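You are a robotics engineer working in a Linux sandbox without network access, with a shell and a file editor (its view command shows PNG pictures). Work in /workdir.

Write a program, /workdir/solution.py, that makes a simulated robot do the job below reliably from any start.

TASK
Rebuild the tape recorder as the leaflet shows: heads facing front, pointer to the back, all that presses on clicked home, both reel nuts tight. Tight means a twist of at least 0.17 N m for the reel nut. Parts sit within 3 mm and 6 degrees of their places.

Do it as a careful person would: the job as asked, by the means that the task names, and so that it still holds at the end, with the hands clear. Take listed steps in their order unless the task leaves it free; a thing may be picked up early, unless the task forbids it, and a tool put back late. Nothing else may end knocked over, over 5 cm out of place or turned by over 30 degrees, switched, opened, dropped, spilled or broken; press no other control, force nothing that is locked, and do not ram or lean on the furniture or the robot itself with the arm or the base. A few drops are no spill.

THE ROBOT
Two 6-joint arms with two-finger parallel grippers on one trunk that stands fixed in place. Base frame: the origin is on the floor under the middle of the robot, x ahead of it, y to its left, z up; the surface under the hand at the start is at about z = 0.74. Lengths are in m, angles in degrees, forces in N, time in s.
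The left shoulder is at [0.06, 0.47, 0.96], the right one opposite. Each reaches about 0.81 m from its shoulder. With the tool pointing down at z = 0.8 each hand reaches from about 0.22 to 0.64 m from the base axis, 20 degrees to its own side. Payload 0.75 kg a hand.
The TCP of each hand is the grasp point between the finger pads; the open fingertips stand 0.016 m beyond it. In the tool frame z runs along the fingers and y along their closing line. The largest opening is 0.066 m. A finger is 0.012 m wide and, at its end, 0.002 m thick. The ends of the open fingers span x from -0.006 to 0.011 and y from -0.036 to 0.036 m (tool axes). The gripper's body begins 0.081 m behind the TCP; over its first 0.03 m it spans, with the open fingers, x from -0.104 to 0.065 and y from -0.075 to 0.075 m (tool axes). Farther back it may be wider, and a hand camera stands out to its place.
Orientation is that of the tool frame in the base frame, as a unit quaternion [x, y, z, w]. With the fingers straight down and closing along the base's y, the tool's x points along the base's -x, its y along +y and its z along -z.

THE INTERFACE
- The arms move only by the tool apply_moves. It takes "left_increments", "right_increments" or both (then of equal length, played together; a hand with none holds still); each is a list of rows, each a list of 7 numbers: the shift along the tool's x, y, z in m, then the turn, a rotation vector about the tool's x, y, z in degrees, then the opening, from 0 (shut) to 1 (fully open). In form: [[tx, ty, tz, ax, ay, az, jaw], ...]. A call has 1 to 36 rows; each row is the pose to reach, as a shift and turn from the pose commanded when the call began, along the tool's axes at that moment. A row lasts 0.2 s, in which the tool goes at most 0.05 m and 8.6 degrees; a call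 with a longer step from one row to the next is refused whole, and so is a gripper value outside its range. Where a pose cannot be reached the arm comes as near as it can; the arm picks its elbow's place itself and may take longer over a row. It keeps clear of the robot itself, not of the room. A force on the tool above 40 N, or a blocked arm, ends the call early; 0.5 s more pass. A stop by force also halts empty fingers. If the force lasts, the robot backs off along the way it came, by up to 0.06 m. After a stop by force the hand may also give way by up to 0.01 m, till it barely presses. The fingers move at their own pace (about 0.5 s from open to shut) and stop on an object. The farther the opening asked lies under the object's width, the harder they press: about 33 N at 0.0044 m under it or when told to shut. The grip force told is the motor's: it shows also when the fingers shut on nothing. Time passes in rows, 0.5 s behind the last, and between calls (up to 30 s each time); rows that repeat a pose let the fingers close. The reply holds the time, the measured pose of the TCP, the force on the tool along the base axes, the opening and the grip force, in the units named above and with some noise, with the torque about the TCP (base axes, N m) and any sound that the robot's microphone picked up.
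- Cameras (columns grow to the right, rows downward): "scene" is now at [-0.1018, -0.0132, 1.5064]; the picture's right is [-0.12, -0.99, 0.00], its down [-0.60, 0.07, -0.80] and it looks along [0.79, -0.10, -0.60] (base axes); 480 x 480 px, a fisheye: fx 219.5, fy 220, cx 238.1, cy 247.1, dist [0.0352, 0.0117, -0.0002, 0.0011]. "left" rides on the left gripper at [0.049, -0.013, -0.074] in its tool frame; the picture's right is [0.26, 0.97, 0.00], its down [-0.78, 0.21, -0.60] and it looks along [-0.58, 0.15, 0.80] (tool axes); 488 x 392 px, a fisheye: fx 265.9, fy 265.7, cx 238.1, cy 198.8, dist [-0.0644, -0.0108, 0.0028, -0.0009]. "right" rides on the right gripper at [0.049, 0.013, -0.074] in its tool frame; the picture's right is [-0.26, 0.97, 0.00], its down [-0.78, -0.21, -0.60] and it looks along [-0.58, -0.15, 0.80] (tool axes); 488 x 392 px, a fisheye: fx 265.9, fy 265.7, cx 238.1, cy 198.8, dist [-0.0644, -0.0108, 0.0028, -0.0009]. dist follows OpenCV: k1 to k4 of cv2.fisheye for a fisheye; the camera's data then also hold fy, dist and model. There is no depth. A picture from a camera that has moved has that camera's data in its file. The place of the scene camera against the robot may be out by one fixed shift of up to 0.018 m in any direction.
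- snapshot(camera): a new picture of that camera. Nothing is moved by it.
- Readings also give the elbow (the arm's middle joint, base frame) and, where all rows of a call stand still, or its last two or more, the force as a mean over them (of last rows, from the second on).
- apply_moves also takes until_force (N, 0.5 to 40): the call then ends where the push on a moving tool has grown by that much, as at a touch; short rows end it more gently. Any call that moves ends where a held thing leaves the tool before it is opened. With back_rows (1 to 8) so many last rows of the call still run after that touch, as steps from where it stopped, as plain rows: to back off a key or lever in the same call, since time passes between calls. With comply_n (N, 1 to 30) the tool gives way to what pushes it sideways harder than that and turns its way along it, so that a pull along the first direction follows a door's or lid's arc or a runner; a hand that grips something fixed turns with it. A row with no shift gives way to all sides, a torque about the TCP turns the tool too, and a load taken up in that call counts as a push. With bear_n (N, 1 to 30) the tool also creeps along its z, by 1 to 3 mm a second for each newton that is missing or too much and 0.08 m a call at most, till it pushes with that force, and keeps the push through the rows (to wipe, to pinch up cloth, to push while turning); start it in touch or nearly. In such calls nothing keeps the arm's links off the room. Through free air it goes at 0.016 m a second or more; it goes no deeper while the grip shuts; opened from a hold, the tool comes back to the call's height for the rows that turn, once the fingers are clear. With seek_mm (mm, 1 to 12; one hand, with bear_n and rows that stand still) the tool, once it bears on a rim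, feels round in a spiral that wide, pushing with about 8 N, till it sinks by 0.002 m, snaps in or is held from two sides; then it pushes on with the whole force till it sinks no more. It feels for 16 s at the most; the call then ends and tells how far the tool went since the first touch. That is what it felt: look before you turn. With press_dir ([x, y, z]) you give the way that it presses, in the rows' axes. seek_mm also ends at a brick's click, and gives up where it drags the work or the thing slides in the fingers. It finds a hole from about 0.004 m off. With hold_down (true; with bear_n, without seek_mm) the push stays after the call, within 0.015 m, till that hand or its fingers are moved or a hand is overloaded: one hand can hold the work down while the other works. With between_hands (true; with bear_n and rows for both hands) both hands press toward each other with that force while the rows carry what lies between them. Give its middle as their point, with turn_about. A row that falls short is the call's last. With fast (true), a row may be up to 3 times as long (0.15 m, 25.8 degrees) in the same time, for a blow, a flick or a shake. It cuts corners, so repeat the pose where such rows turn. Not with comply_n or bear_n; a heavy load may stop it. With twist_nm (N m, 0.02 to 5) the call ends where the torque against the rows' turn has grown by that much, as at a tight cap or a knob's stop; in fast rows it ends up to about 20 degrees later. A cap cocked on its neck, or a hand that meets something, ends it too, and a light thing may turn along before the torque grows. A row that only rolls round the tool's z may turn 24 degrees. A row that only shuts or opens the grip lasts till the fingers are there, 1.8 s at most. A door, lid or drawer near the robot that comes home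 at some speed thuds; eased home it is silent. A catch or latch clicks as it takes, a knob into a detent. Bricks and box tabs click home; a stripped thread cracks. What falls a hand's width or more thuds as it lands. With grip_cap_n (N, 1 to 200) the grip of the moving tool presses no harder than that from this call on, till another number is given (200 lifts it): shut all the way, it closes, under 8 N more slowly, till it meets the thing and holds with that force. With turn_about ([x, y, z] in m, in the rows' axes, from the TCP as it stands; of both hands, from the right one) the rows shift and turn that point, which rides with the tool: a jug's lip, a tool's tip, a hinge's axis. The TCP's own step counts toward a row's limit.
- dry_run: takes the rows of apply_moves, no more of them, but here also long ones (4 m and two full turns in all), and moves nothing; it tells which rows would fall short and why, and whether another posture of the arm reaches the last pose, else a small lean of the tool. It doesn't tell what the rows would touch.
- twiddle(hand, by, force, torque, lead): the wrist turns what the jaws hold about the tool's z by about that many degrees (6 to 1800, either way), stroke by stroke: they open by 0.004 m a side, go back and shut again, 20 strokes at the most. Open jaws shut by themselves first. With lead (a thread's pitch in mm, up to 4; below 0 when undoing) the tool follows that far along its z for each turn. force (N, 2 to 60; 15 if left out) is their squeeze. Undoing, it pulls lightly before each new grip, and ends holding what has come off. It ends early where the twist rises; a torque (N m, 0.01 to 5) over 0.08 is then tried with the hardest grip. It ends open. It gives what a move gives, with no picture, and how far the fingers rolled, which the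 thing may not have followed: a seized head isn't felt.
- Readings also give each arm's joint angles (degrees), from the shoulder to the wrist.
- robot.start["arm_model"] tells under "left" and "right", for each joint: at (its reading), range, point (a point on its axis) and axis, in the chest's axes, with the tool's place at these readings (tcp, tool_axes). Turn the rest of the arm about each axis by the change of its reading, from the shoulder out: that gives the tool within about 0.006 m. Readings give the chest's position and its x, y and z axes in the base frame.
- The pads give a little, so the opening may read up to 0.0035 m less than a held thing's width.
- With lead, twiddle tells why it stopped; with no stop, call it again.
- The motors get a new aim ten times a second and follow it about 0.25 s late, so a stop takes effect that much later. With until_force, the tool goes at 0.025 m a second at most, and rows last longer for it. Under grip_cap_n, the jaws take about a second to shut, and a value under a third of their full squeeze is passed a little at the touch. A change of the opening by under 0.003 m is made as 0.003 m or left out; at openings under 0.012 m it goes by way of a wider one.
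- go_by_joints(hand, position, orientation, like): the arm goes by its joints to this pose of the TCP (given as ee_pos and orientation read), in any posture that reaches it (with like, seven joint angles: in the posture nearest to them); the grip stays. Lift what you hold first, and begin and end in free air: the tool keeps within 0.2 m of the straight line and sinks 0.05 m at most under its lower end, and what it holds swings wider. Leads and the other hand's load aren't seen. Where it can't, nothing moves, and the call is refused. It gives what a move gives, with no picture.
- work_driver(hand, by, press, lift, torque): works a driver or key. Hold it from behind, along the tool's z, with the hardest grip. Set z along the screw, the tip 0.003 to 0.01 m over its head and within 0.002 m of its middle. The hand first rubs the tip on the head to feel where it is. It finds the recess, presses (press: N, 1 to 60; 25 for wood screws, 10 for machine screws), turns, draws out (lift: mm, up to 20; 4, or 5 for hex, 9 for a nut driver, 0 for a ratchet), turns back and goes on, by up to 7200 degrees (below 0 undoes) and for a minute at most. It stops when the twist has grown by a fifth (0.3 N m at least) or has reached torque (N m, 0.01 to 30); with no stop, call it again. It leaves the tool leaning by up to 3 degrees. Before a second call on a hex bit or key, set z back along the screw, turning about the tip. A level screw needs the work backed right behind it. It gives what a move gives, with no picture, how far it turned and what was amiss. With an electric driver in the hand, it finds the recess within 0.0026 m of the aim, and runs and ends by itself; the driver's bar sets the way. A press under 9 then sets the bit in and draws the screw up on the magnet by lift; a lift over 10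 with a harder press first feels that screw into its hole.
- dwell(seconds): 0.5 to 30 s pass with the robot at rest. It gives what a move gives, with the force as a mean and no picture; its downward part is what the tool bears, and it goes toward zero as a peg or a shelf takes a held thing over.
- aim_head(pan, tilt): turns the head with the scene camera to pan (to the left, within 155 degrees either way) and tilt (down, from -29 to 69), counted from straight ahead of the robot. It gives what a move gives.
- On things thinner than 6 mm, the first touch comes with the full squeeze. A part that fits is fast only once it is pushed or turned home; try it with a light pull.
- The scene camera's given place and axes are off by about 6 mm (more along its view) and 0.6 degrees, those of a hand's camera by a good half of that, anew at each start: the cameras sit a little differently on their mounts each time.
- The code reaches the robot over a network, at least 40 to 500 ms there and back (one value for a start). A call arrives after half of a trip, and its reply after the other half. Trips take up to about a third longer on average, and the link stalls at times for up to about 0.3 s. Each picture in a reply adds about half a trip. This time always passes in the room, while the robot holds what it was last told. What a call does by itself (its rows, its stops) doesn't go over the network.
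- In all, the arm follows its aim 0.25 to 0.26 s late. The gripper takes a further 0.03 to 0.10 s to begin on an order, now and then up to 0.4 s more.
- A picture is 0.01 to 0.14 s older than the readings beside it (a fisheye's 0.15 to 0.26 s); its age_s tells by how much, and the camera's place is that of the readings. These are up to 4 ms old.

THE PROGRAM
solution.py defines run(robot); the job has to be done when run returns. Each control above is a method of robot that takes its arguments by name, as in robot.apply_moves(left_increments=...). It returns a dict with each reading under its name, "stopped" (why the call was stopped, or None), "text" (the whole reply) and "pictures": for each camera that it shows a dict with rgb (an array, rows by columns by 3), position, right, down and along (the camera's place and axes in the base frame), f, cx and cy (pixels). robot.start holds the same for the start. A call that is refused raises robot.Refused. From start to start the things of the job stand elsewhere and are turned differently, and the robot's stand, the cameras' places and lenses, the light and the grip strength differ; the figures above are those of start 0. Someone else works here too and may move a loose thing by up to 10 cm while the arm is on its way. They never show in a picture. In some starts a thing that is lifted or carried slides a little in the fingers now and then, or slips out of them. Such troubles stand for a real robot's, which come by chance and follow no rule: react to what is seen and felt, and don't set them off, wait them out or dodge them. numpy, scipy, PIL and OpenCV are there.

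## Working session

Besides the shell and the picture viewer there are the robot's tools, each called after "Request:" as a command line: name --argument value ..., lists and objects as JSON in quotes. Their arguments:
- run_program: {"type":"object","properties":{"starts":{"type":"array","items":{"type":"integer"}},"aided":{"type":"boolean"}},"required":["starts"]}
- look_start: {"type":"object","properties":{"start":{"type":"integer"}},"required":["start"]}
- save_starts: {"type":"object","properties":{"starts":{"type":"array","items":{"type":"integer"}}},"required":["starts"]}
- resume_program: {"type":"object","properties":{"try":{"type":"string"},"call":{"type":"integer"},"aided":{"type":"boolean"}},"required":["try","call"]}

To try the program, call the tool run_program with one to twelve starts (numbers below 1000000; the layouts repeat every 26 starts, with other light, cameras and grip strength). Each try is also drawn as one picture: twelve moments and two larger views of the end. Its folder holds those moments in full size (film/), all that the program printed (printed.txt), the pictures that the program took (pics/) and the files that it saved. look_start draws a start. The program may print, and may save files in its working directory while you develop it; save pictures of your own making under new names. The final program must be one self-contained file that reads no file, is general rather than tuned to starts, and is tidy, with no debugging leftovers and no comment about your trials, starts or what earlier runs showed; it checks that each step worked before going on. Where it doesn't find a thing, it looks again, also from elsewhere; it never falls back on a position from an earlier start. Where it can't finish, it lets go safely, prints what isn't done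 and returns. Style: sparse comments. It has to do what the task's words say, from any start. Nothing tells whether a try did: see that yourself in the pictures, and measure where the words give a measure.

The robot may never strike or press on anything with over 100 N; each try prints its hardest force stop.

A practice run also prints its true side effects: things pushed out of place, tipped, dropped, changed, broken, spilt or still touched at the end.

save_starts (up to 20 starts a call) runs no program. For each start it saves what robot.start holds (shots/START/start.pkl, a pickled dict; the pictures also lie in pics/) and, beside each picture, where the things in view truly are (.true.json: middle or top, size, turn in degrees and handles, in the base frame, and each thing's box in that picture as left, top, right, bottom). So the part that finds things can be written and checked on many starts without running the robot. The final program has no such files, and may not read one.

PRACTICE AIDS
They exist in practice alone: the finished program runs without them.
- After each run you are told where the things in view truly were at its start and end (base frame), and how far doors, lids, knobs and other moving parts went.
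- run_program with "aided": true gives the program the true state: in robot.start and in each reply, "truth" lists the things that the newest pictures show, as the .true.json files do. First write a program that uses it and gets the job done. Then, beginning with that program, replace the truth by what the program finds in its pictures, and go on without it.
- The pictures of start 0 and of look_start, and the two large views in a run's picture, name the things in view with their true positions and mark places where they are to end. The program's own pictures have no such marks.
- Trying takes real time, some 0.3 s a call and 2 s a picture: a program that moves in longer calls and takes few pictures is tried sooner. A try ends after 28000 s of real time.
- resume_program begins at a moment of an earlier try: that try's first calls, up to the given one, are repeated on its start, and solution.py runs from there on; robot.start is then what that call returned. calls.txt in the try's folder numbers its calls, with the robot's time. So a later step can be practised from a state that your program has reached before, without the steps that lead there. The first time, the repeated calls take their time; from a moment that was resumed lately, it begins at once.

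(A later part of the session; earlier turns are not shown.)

```bash
cd /workdir && wc -l src/*.py && cat build.sh
```

```text
  229 src/arm.py
  162 src/cell.py
  413 src/detect.py
   64 src/dev.py
    7 src/devtools.py
   49 src/devwork.py
   62 src/geom.py
  127 src/grips.py
   86 src/locate.py
  119 src/models.py
  117 src/plan.py
  233 src/solids.py
  264 src/work.py
 1932 total
#!/bin/bash
# usage: build.sh file...   (core modules are put first, the dev wrapper last)
cd /workdir
cat src/geom.py src/solids.py src/models.py src/arm.py src/locate.py src/plan.py src/detect.py src/grips.py src/cell.py src/work.py src/devtools.py src/devwork.py "$@" src/dev.py > solution.py
python -c "import ast;ast.parse(open('/workdir/solution.py').read())"
```

```bash
cd /workdir && cat src/geom.py src/solids.py src/models.py
```

```text
import time

import cv2
import numpy as np
from scipy import ndimage, optimize
from scipy.spatial.transform import Rotation

MM = 1e-3
DEG = np.pi / 180
X, Y, Z = np.eye(3)


# ---------------------------------------------------------------- poses

def unit(v):
    return v / np.maximum(np.linalg.norm(v, axis=-1, keepdims=True), 1e-12)


def wrap(a):
    return (a + np.pi) % (2 * np.pi) - np.pi


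def turn(v):
    return cv2.Rodrigues(np.asarray(v, float))[0]


def turn_vector(R):
    return Rotation.from_matrix(R).as_rotvec()


def pose(p=(0, 0, 0), R=None):
    T = np.eye(4)
    T[:3, 3] = p
    if R is not None:
        T[:3, :3] = R
    return T


def inv(T):
    return pose(-T[:3, :3].T @ T[:3, 3], T[:3, :3].T)


def apply(T, p):
    return np.asarray(p) @ T[:3, :3].T + T[:3, 3]


def shifted(T, d):
    return pose(T[:3, 3] + d, T[:3, :3])


def nudged(T, d):
    """T shifted by d[:3] and turned about its own origin by d[3:], both in the outer axes."""
    return pose(T[:3, 3] + d[:3], turn(d[3:]) @ T[:3, :3])


def gap(A, B):
    """The nudge that takes A to B."""
    return np.r_[B[:3, 3] - A[:3, 3], turn_vector(B[:3, :3] @ A[:3, :3].T)]


def angle(a, b):
    return np.arccos(np.clip(unit(a) @ unit(b), -1, 1))


# ---------------------------------------------------------------- shapes

# The colour of a level face, then how far its brightness and its tint vary with the light.
PAINTS = np.array([
    (24, 21, 16, 0.55, 0.2), (80, 71, 63, 0.3, 0.035), (135, 118, 92, 0.35, 0.07), (232, 221, 184, 0.18, 0.07),
    (212, 205, 186, 0.28, 0.06), (100, 141, 131, 0.25, 0.06), (187, 171, 151, 0.25, 0.04), (240, 185, 120, 0.4, 0.1),
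    (190, 68, 54, 0.38, 0.24), (100, 122, 178, 0.3, 0.11), (128, 77, 52, 0.4, 0.2), (190, 185, 168, 0.45, 0.08),
    (135, 110, 55, 0.45, 0.19)])
BLACK, DARK, GREY, CREAM, WHITE, TEAL, STONE, WOOD, RED, BLUE, TAPE, STEEL, BRASS = range(len(PAINTS))


class Solid:
    """A convex solid between two rings of points, given in mm."""

    def __init__(self, low, high, paint, top=None, trust=1.0):
        low, high = np.asarray(low, float) * MM, np.asarray(high, float) * MM
        n = len(low)
        i, j = np.arange(n), np.roll(np.arange(n), -1)
        self.points = np.vstack([low, high])
        self.middle = self.points.mean(0)
        self.radius = np.linalg.norm(self.points - self.middle, axis=1).max()
        normals = unit(np.vstack([np.cross(high[j] - low, high - low[j]) * 1e6,
                                  np.cross(low, low[j]).sum(0) * 1e6, np.cross(high, high[j]).sum(0) * 1e6]))
        centres = np.vstack([(low + low[j] + high + high[j]) / 4, low.mean(0), high.mean(0)])
        self.normals = normals * np.sign(((centres - self.middle) * normals).sum(1))[:, None]
        self.offsets = (self.normals * centres).sum(1)
        self.ends = np.vstack([np.c_[i, j], np.c_[i, j] + n, np.c_[j, j + n]])
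        self.faces = np.vstack([np.c_[i, i * 0 + n], np.c_[i, i * 0 + n + 1], np.c_[i, j]])
        self.sharp = (self.normals[self.faces[:, 0]] * self.normals[self.faces[:, 1]]).sum(1) < 0.85
        self.paints, self.trust = np.array([paint] * (n + 1) + [paint if top is None else top]), trust


def ring(x, y, r, z, n, phase=0.0):
    a = phase + np.arange(n) * 2 * np.pi / n
    return np.c_[x + r * np.cos(a), y + r * np.sin(a), np.full(n, z)]


def round_bar(x, y, r, z0, z1, paint, r1=None, n=None, **kw):
    n = n or (16 if r < 5 else 24 if r < 15 else 48)
    k = 1 + (np.pi / n) ** 2 / 3
    return Solid(ring(x, y, r * k, z0, n), ring(x, y, (r1 or r) * k, z1, n), paint, **kw)


def prism(outline, z0, z1, paint, **kw):
    return Solid([(*p, z0) for p in outline], [(*p, z1) for p in outline], paint, **kw)


def box(x0, x1, y0, y1, z0, z1, paint, **kw):
    return prism([(x0, y0), (x1, y0), (x1, y1), (x0, y1)], z0, z1, paint, **kw)


def cast(origin, rays, placed):
    """Depth, steepness, paint and owner (index into placed, -1 for none) of what each ray meets first."""
    depth, owner = np.full(len(rays), np.inf), np.full(len(rays), -1)
    steep, paint = np.zeros(len(rays)), np.full(len(rays), -1)
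    for k, (solids, T) in enumerate(placed):
        o, d = (origin - T[:3, 3]) @ T[:3, :3], rays @ T[:3, :3]
        for s in solids:
            m = s.middle - o
            far = m @ m - s.radius ** 2
            near = np.flatnonzero(d @ m > np.sqrt(far)) if far > 0 else np.arange(len(d))
            if not len(near):
                continue
            rate = d[near] @ s.normals.T
            rate[np.abs(rate) < 1e-9] = 1e-9
            t = (s.offsets - s.normals @ o) / rate
            entry = np.where(rate < 0, t, -np.inf)
            face, t0 = entry.argmax(1), entry.max(1)
            hit = (t0 > 0) & (t0 < np.where(rate > 0, t, np.inf).min(1)) & (t0 < depth[near])
            near, face = near[hit], face[hit]
            depth[near], owner[near], paint[near] = t0[hit], k, s.paints[face]
            steep[near] = np.minimum(1 - s.normals[face] @ T[2, :3], 1.2)
    return depth, steep, paint, owner


# ---------------------------------------------------------------- pictures

class View:
    """One fisheye picture and the pose T of its camera (x right, y down, z along)."""

    def __init__(self, picture):
        self.image = cv2.GaussianBlur(picture['rgb'].astype(np.float32), (0, 0), 0.5)
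        self.f = np.array([picture['f'], picture['fy']])
        self.c = np.array([picture['cx'], picture['cy']])
        self.k = np.r_[np.asarray(picture['dist'])[::-1], 1.0]
        u, _, vt = np.linalg.svd(np.c_[picture['right'], picture['down'], picture['along']])
        self.T = pose(picture['position'], u @ vt)
        self.riders = []

    def project(self, points, T=None):
        T = self.T if T is None else T
        p = (points - T[:3, 3]) @ T[:3, :3]
        r = np.hypot(p[..., 0], p[..., 1]) + 1e-12
        t = np.arctan2(r, p[..., 2])
        d = np.where(t < 1.4, t * np.polyval(self.k, t * t), t * 5)
        return p[..., :2] * (d / r)[..., None] * self.f + self.c

    def rays(self, uv):
        m = (np.asarray(uv, float) - self.c) / self.f
        d = np.linalg.norm(m, axis=-1) + 1e-12
        table = np.linspace(0, 1.4, 700)
        t = np.interp(d, table * np.polyval(self.k, table ** 2), table)
        return np.concatenate([m * (np.sin(t) / d)[..., None], np.cos(t)[..., None]], -1) @ self.T[:3, :3].T

    def inside(self, uv, margin=3):
        h, w = self.image.shape[:2]
        u, v = uv[..., 0], uv[..., 1]
        return ((u > margin) & (u < w - 1 - margin) & (v > margin) & (v < h - 1 - margin)
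                & (np.linalg.norm(uv - self.c, axis=-1) < self.f[0] * LENS_CIRCLE - margin))

    def sample(self, uv):
        flat = np.asarray(uv, np.float32).reshape(-1, uv.shape[-2], 2)
        out = cv2.remap(self.image, flat[..., 0], flat[..., 1], cv2.INTER_LINEAR, borderMode=cv2.BORDER_REPLICATE)
        return out.reshape(*uv.shape[:-1], 3)

    def carried(self):
        """What rides with the camera, placed in the world."""
        return [(solids, self.T @ T) for solids, T in self.riders]


LENS_CIRCLE = 1.0
KEEN = [3.0, 2.5, 0.025, 0.7]


class Edges:
    """Points on the edges that some solids should show in a view, and the picture's edges near them."""

    def __init__(self, view, sought, others, reach, spacing=3.0, keen=False):
        self.view, self.keen = view, keen
        eye = view.T[:3, 3]
        a, b, trust, source = [], [], [], []
        for k, (solids, T) in enumerate(sought):
            o = (eye - T[:3, 3]) @ T[:3, :3]
            for j, s in enumerate(solids):
                front = (s.normals @ o > s.offsets)[s.faces]
                shown = np.flatnonzero(((front[:, 0] != front[:, 1]) | (front[:, 0] & s.sharp)) & (s.trust > 0))
                ends = apply(T, s.points)[s.ends[shown]]
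                a.append(ends[:, 0]), b.append(ends[:, 1]), trust.append(np.full(len(shown), s.trust))
                source.append(np.c_[shown * 0 + k, shown * 0 + j, shown])
        a, b, trust, source = (np.concatenate(v) for v in (a, b, trust, source))
        along = unit(b - a)
        nearest = a + along * np.clip(((eye - a) * along).sum(1), 0, np.linalg.norm(b - a, axis=1))[:, None]
        pixels = np.linalg.norm(b - a, axis=1) / np.linalg.norm(nearest - eye, axis=1) * view.f[0]
        count = np.clip(np.ceil(pixels / spacing), 1, 400).astype(int)
        e = np.repeat(np.arange(len(a)), count)
        part = (np.arange(len(e)) - np.repeat(np.cumsum(count) - count, count) + 0.5) / count[e]
        points = a[e] + (b - a)[e] * part[:, None]
        uv = view.project(points)
        step = (view.project(points + along[e] * 1e-4) - uv) * 1e4 * (np.linalg.norm(b - a, axis=1) / count)[e, None]
        keep = view.inside(uv)
        e, part, points, uv, step = e[keep], part[keep], points[keep], uv[keep], step[keep]
        normal = unit(step[:, ::-1] * [1, -1])
        n = len(uv)
        rays = view.rays(np.vstack([uv, uv - 1.2 * normal, uv + 1.2 * normal]))
        depth, steep, paint, owner = (a.reshape(3, n) for a in cast(eye, rays, sought + others))
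        colour, depth = PAINTS[paint, :3] * np.exp(-0.7 * steep[..., None]), np.minimum(depth, 9)
        distance = np.linalg.norm(points - eye, axis=1)
        change = colour[2] - colour[1]
        vague = ((paint[1:] >= STEEL) | (owner[1:] < 0)).any(0)
        hidden = (depth[0] < distance - 0.0012) | ((owner[1:] >= len(sought)) & (depth[1:] < distance - 0.01)).any(0)
        flush = np.abs(depth[1] - depth[2]) < 0.004
        contrast = np.linalg.norm(change, axis=1)
        vague |= keen & (contrast < 12)
        keep = ~hidden & ((contrast > 12) | (vague & ~flush))
        self.points, self.uv, self.normal = points[keep], uv[keep], normal[keep]
        self.source, self.part = source[e][keep], part[keep]
        self.weight = (trust[e] * np.minimum(np.linalg.norm(step, axis=1) / 3, 1) * np.where(vague, 0.5, 1))[keep]
        self.change, self.vague = change[keep], vague[keep]
        self.search(reach)

    def search(self, reach):
        if not len(self.uv):
            self.offset = self.strength = np.zeros((0, 1))
            return
        s = np.arange(-reach - 2, reach + 3.0)
        line = self.uv[:, None] + s[:, None] * self.normal[:, None]
        side = self.normal[:, None, ::-1] * [0.8, -0.8]
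        left, middle, right = (self.view.sample(line + side * k * (1.5 if self.keen else 1)) for k in (-1, 0, 1))
        profile = (left + middle + right) / 3
        slope = (profile[:, 2:] - profile[:, :-2]) / 2
        signed, size = (slope * unit(self.change)[:, None]).sum(2), np.linalg.norm(slope, axis=2)
        r = size if self.keen else np.where(self.vague[:, None], size, signed)
        before, peak, after = r[:, :-2], r[:, 1:-1], r[:, 2:]
        found = (peak > before) & (peak >= after) & self.view.inside(line[:, 2:-2], 2)
        self.offset = s[2:-2] + np.clip(0.5 * (after - before) / np.maximum(2 * peak - before - after, 1e-6), -1, 1)
        if self.keen:
            # Shade and glare upset the colours: take any edge that runs the right way.
            clear = np.maximum(peak ** 2 - KEEN[0] * ((left - right)[:, 2:-2] ** 2).sum(2) / 2.4 ** 2, 0)
            due = KEEN[1] + KEEN[2] * profile[:, 2:-2].mean(2)
            self.strength = found * clear / (clear + due ** 2) * np.where(self.vague[:, None] | (signed[:, 1:-1] > 0), 1, KEEN[3])
        else:
            due = np.where(self.vague, 20, np.clip(0.2 * np.linalg.norm(self.change, axis=1), 6, 30))
            self.strength = found * (peak > 2.5) * np.minimum(peak / due[:, None], 1) ** 2

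    def pull(self, moved, width):
        """For points moved along their normals: where the nearby picture edges lie, and how much they count."""
        w = self.strength * np.exp(-0.5 * ((self.offset - moved[:, None]) / width) ** 2)
        total = w.sum(1)
        return (w * self.offset).sum(1) / (total + 1e-9), self.weight * total / (total + 0.1)

    def support(self, width=1.0):
        """The weight of the edges that the picture bears out."""
        return float(self.weight @ (self.strength * np.exp(-0.5 * (self.offset / width) ** 2)).max(1, initial=0))

    def slopes(self, pivot):
        """Pixels along the normal for a nudge of the points about the pivot."""
        g = np.stack([((self.view.project(self.points + 1e-5 * d) - self.uv) * self.normal).sum(1) for d in np.eye(3)], 1)
        return np.c_[g, np.cross(self.points - pivot, g)] * 1e5


def best_nudge(edge_sets, pivot, stiffness, home, widths):
    """The nudge about the pivot that lays the edges on the pictures, held toward `home` by `stiffness`."""
    slopes = [e.slopes(pivot) for e in edge_sets]
    d = np.zeros(6)
    for width in widths:
        H, g = stiffness.copy(), stiffness @ home
        for e, J in zip(edge_sets, slopes):
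            aim, w = e.pull(J @ d, width)
            w = w / max(1.0, (width / 2) ** 2)
            H += J.T @ (J * w[:, None])
            g += J.T @ (w * aim)
        d = np.linalg.solve(H, g)
    return d, H


def spring(shift, twist, axes=np.eye(3)):
    """Stiffness for spreads in mm and degrees along the given axes."""
    K = np.zeros((6, 6))
    K[:3, :3] = axes @ np.diag(np.ones(3) / (np.asarray(shift) * MM) ** 2) @ axes.T
    K[3:, 3:] = axes @ np.diag(np.ones(3) / (np.asarray(twist) * DEG) ** 2) @ axes.T
    return K


# ---------------------------------------------------------------- the bench, in mm

# The bench frame has its origin on the mat under the middle of the deck, x away from the robot.
DECK = 68.0
TABLE = -11.6
MAT = (-197.7, 138.0, -388.5, 388.5)
BLOCK, RACK = 9.7, 9.6
HEAD_X, HEAD_Y = -49.0, (38.0, 8.0, -22.0)
COVER_AT = (-52.0, 8.0)
POSTS = ((-30.0, 116.0), (-30.0, -116.0), (-68.0, -80.0))
SHAFT = (-86.1, 112.0)
STANDS = ((65.5, 318.0), (65.5, -318.0))
SLOTS = ((-53.0, 252.5), (-53.0, 290.5), (-53.0, 328.5))
SPINDLES = ((52.2, 68.0), (52.2, -68.0))


def recorder():
    d = DECK
    s = [box(-110, 110, -140, 140, d - 1, d, CREAM), box(-115, 115, -145, 145, 3, d - 1, DARK, trust=0),
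         box(-63.9, -39.5, -35.2, 51.1, d, d + BLOCK, GREY),
         box(-106, -80.3, -16.5, 32.5, d, d + 4.5, DARK), box(-103.3, -83, -14.1, 30.1, d + 4.5, d + 4.8, WHITE),
         round_bar(-49.4, -80, 5.8, d, d + 5.8, DARK), round_bar(-49.4, -80, 2.6, d, d + 27.7, STEEL),
         Solid(ring(*SHAFT, 7.1, d, 6), ring(*SHAFT, 7.1, d + 2.9, 6), BRASS), round_bar(*SHAFT, 2.9, d, d + 12.6, BRASS)]
    for y, paint in zip(HEAD_Y, (DARK, RED, BLUE)):
        s += [round_bar(HEAD_X, y + k, 1.6, d + BLOCK, d + BLOCK + 0.03, BLACK) for k in (-4.5, 4.5)]
        s.append(box(-69.9, -66.1, y - 8, y + 8, d, d + 0.03, paint))
    steps = [(p, 3.8, 23, 2.9, 35.2) for p in SPINDLES] + [(p, 5.8, 12.2, 2.9, 33.9) for p in POSTS]
    steps += [((COVER_AT[0], COVER_AT[1] + k), 4.7, 18.7, 2.4, 26.9) for k in (-52.1, 52.1)]
    for p, r0, z0, r1, z1 in steps:
        s += [round_bar(*p, r0, d, d + z0, STEEL), round_bar(*p, r1, d + z0, d + z1, STEEL)]
    return s + [round_bar(*p, 9.9, d, d + 0.8, DARK) for p in SPINDLES]


BENCH = recorder() + [
    box(*MAT, TABLE, 0, WOOD, top=TEAL), box(-233, 460, -598, 598, -40, TABLE, WOOD, top=STONE, trust=0),
    box(-195.2, -178.9, -42.3, 42.3, 0, 0.05, WHITE), box(-66.3, -42.1, 238.5, 343, 0, RACK, WHITE, trust=0.3)]
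BENCH += [round_bar(*p, 15, 0, 9, WHITE, trust=0) for p in STANDS]

SHEET = np.array([(0, -208, 0), (0, 208, 0), (140, 208, 272), (140, -208, 272)]) * MM
LEAFLET = [box(14 * i - 3, 150, -213, 213, 0, 27.6 * i + 22, WHITE) for i in range(11)]


def finger(s):
    """The finger on the tool's side s, with the gripper shut."""
    def section(z, x0, x1, y0, y1):
        return [(x0, s * y0, z), (x1, s * y0, z), (x1, s * y1, z), (x0, s * y1, z)]
    tip, waist = section(16, -0.65, 9.24, -0.11, 1.67), section(-37.9, -20.31, 19.7, 5.4, 25.72)
    lobe = [ring(17.96, -49.5, 9.88, s * y, 20)[:, [0, 2, 1]] for y in (7.3, 26.58)]
    return [Solid(tip, waist, BLACK), Solid(waist, section(-55.9, -26.88, 21, 7.24, 27.7), BLACK),
            Solid(*lobe, BLACK, trust=0.5),
            Solid(section(-55.9, -26, 25, 8, 27), section(-85, -26, 25, 9, 27), BLACK, trust=0)]


FINGERS = (finger(1), finger(-1))
JAW = 0.066


def fingers(opening):
    return [(FINGERS[0], pose([0, opening / 2, 0])), (FINGERS[1], pose([0, -opening / 2, 0]))]


# ---------------------------------------------------------------- the parts, in mm, standing as they do when fitted

def spot(r, z, paint):
    return round_bar(0, 0, r, z - 0.03, z + 0.03, paint)


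def head(paint):
    bulge = prism([(-8.6 - 3.5 * (1 - t * t), 7.5 * t) for t in np.linspace(-1, 1, 7)], 0.7, 16.5, STEEL)
    pins = [round_bar(0, y, 1.2, -9, 0, BRASS, n=8, trust=0.5) for y in (-4.5, 4.5)]
    return [box(-8.6, 6.1, -7.7, 7.7, 0, 17.6, paint), bulge] + pins


def reel(paint):
    def sector(r0, r1, a0, a1, z):
        return prism([(r * np.cos(a), r * np.sin(a)) for r, a in ((r0, a0), (r1, a0), (r1, a1), (r0, a1))], z, z + 0.6, paint)
    s = [round_bar(0, 0, 21.9, 0, 10.5, paint, n=32), spot(5.3, 10.5, BLACK)]
    for z in (0, 9.9):
        s += [sector(44.3, 51.1, a * DEG, (a + 12) * DEG, z) for a in range(0, 360, 12)]
        s += [sector(20, 47, (a - 17.6) * DEG, (a + 17.6) * DEG, z) for a in (0, 120, 240)]
    return s


SHAPES = {
    'black head': head(DARK), 'red head': head(RED), 'blue head': head(BLUE),
    'cover': [box(-18.7, 18.7, -62, 62, 13, 15, DARK), box(-18.7, -16.7, -62, 62, 0, 13, DARK),
              box(16.7, 18.7, -62, 62, 0, 13, DARK), box(-3.1, 3.1, -56, 56, 15, 15.3, WHITE)],
    'pinch roller': [round_bar(0, 0, 13, 0, 13.7, DARK), round_bar(0, 0, 6.5, -0.03, 13.73, BRASS),
                     round_bar(0, 0, 3.7, -0.06, 13.76, BLACK)],
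    'guide roller': [round_bar(0, 0, 9.75, z, z + 1.6, STEEL) for z in (0, 12.2)]
    + [round_bar(0, 0, 7.8, 1.6, 12.2, STEEL), round_bar(0, 0, 3.6, -0.03, 13.83, BLACK)],
    'cap': [round_bar(0, 0, 7.35, 0, 9.9, CREAM), spot(3.2, 0, GREY)],
    'knob': [round_bar(0, 0, 13.4, 0, 1.8, DARK), round_bar(0, 0, 11, 1.8, 17.1, DARK),
             spot(3.3, 0, BLACK), box(0.5, 11.3, -0.9, 0.9, 2.5, 17.4, WHITE)],
    'platform': [round_bar(0, 0, 26.1, 0, 10, STEEL), round_bar(0, 0, 25.7, 10, 12.3, DARK),
                 spot(4.25, 12.3, BLACK)],
    'red reel': reel(RED) + [round_bar(0, 0, 28, 0.6, 9.9, TAPE, n=32)], 'silver reel': reel(STEEL),
    'nut': [round_bar(0, 0, 12.2, 4.2, 13.9, DARK), round_bar(0, 0, 7.5, 0, 4.2, DARK, trust=0.3),
            spot(3.25, 13.9, BLACK)]}
BULKS = {**SHAPES, **dict.fromkeys(('red reel', 'silver reel'), [round_bar(0, 0, 51.1, 0, 10.5, STEEL)])}
POINTS = {kind: np.vstack([s.points for s in solids]) for kind, solids in SHAPES.items()}
MIDDLES = {kind: solids[0].middle * [1, 1, 0] + Z * POINTS[kind][:, 2].max() / 2 for kind, solids in SHAPES.items()}
MIDDLES['red reel'] = MIDDLES['silver reel']
RADII = {kind: np.linalg.norm(POINTS[kind] - MIDDLES[kind], axis=1).max() for kind in SHAPES}


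def seat(p, z):
    return pose(np.array([*p, DECK + z]) * MM)


# The leaflet's order: the kind, its seats, how far above its seat it meets its post (mm), and whether it clicks home.
STEPS = [(kind, [seat((HEAD_X, y), BLOCK)], 9.0, True) for kind, y in zip(('black head', 'red head', 'blue head'), HEAD_Y)] + [
    ('cover', [seat(COVER_AT, 18.4)], 8.5, True), ('pinch roller', [seat(POSTS[2], 12.2)], 21.7, False),
    ('guide roller', [seat(p, 12.2) for p in POSTS[:2]], 21.7, False), ('cap', [seat(p, 26.4) for p in POSTS], 7.5, True),
    ('knob', [seat(SHAFT, 3.2)], 9.4, True), ('platform', [seat(p, 0.8) for p in SPINDLES], 34.4, True),
    ('red reel', [seat(SPINDLES[0], 13.1)], 22.1, False), ('silver reel', [seat(SPINDLES[1], 13.1)], 22.1, False),
    ('nut', [seat(p, 23.6) for p in SPINDLES], 11.6, False)]
```

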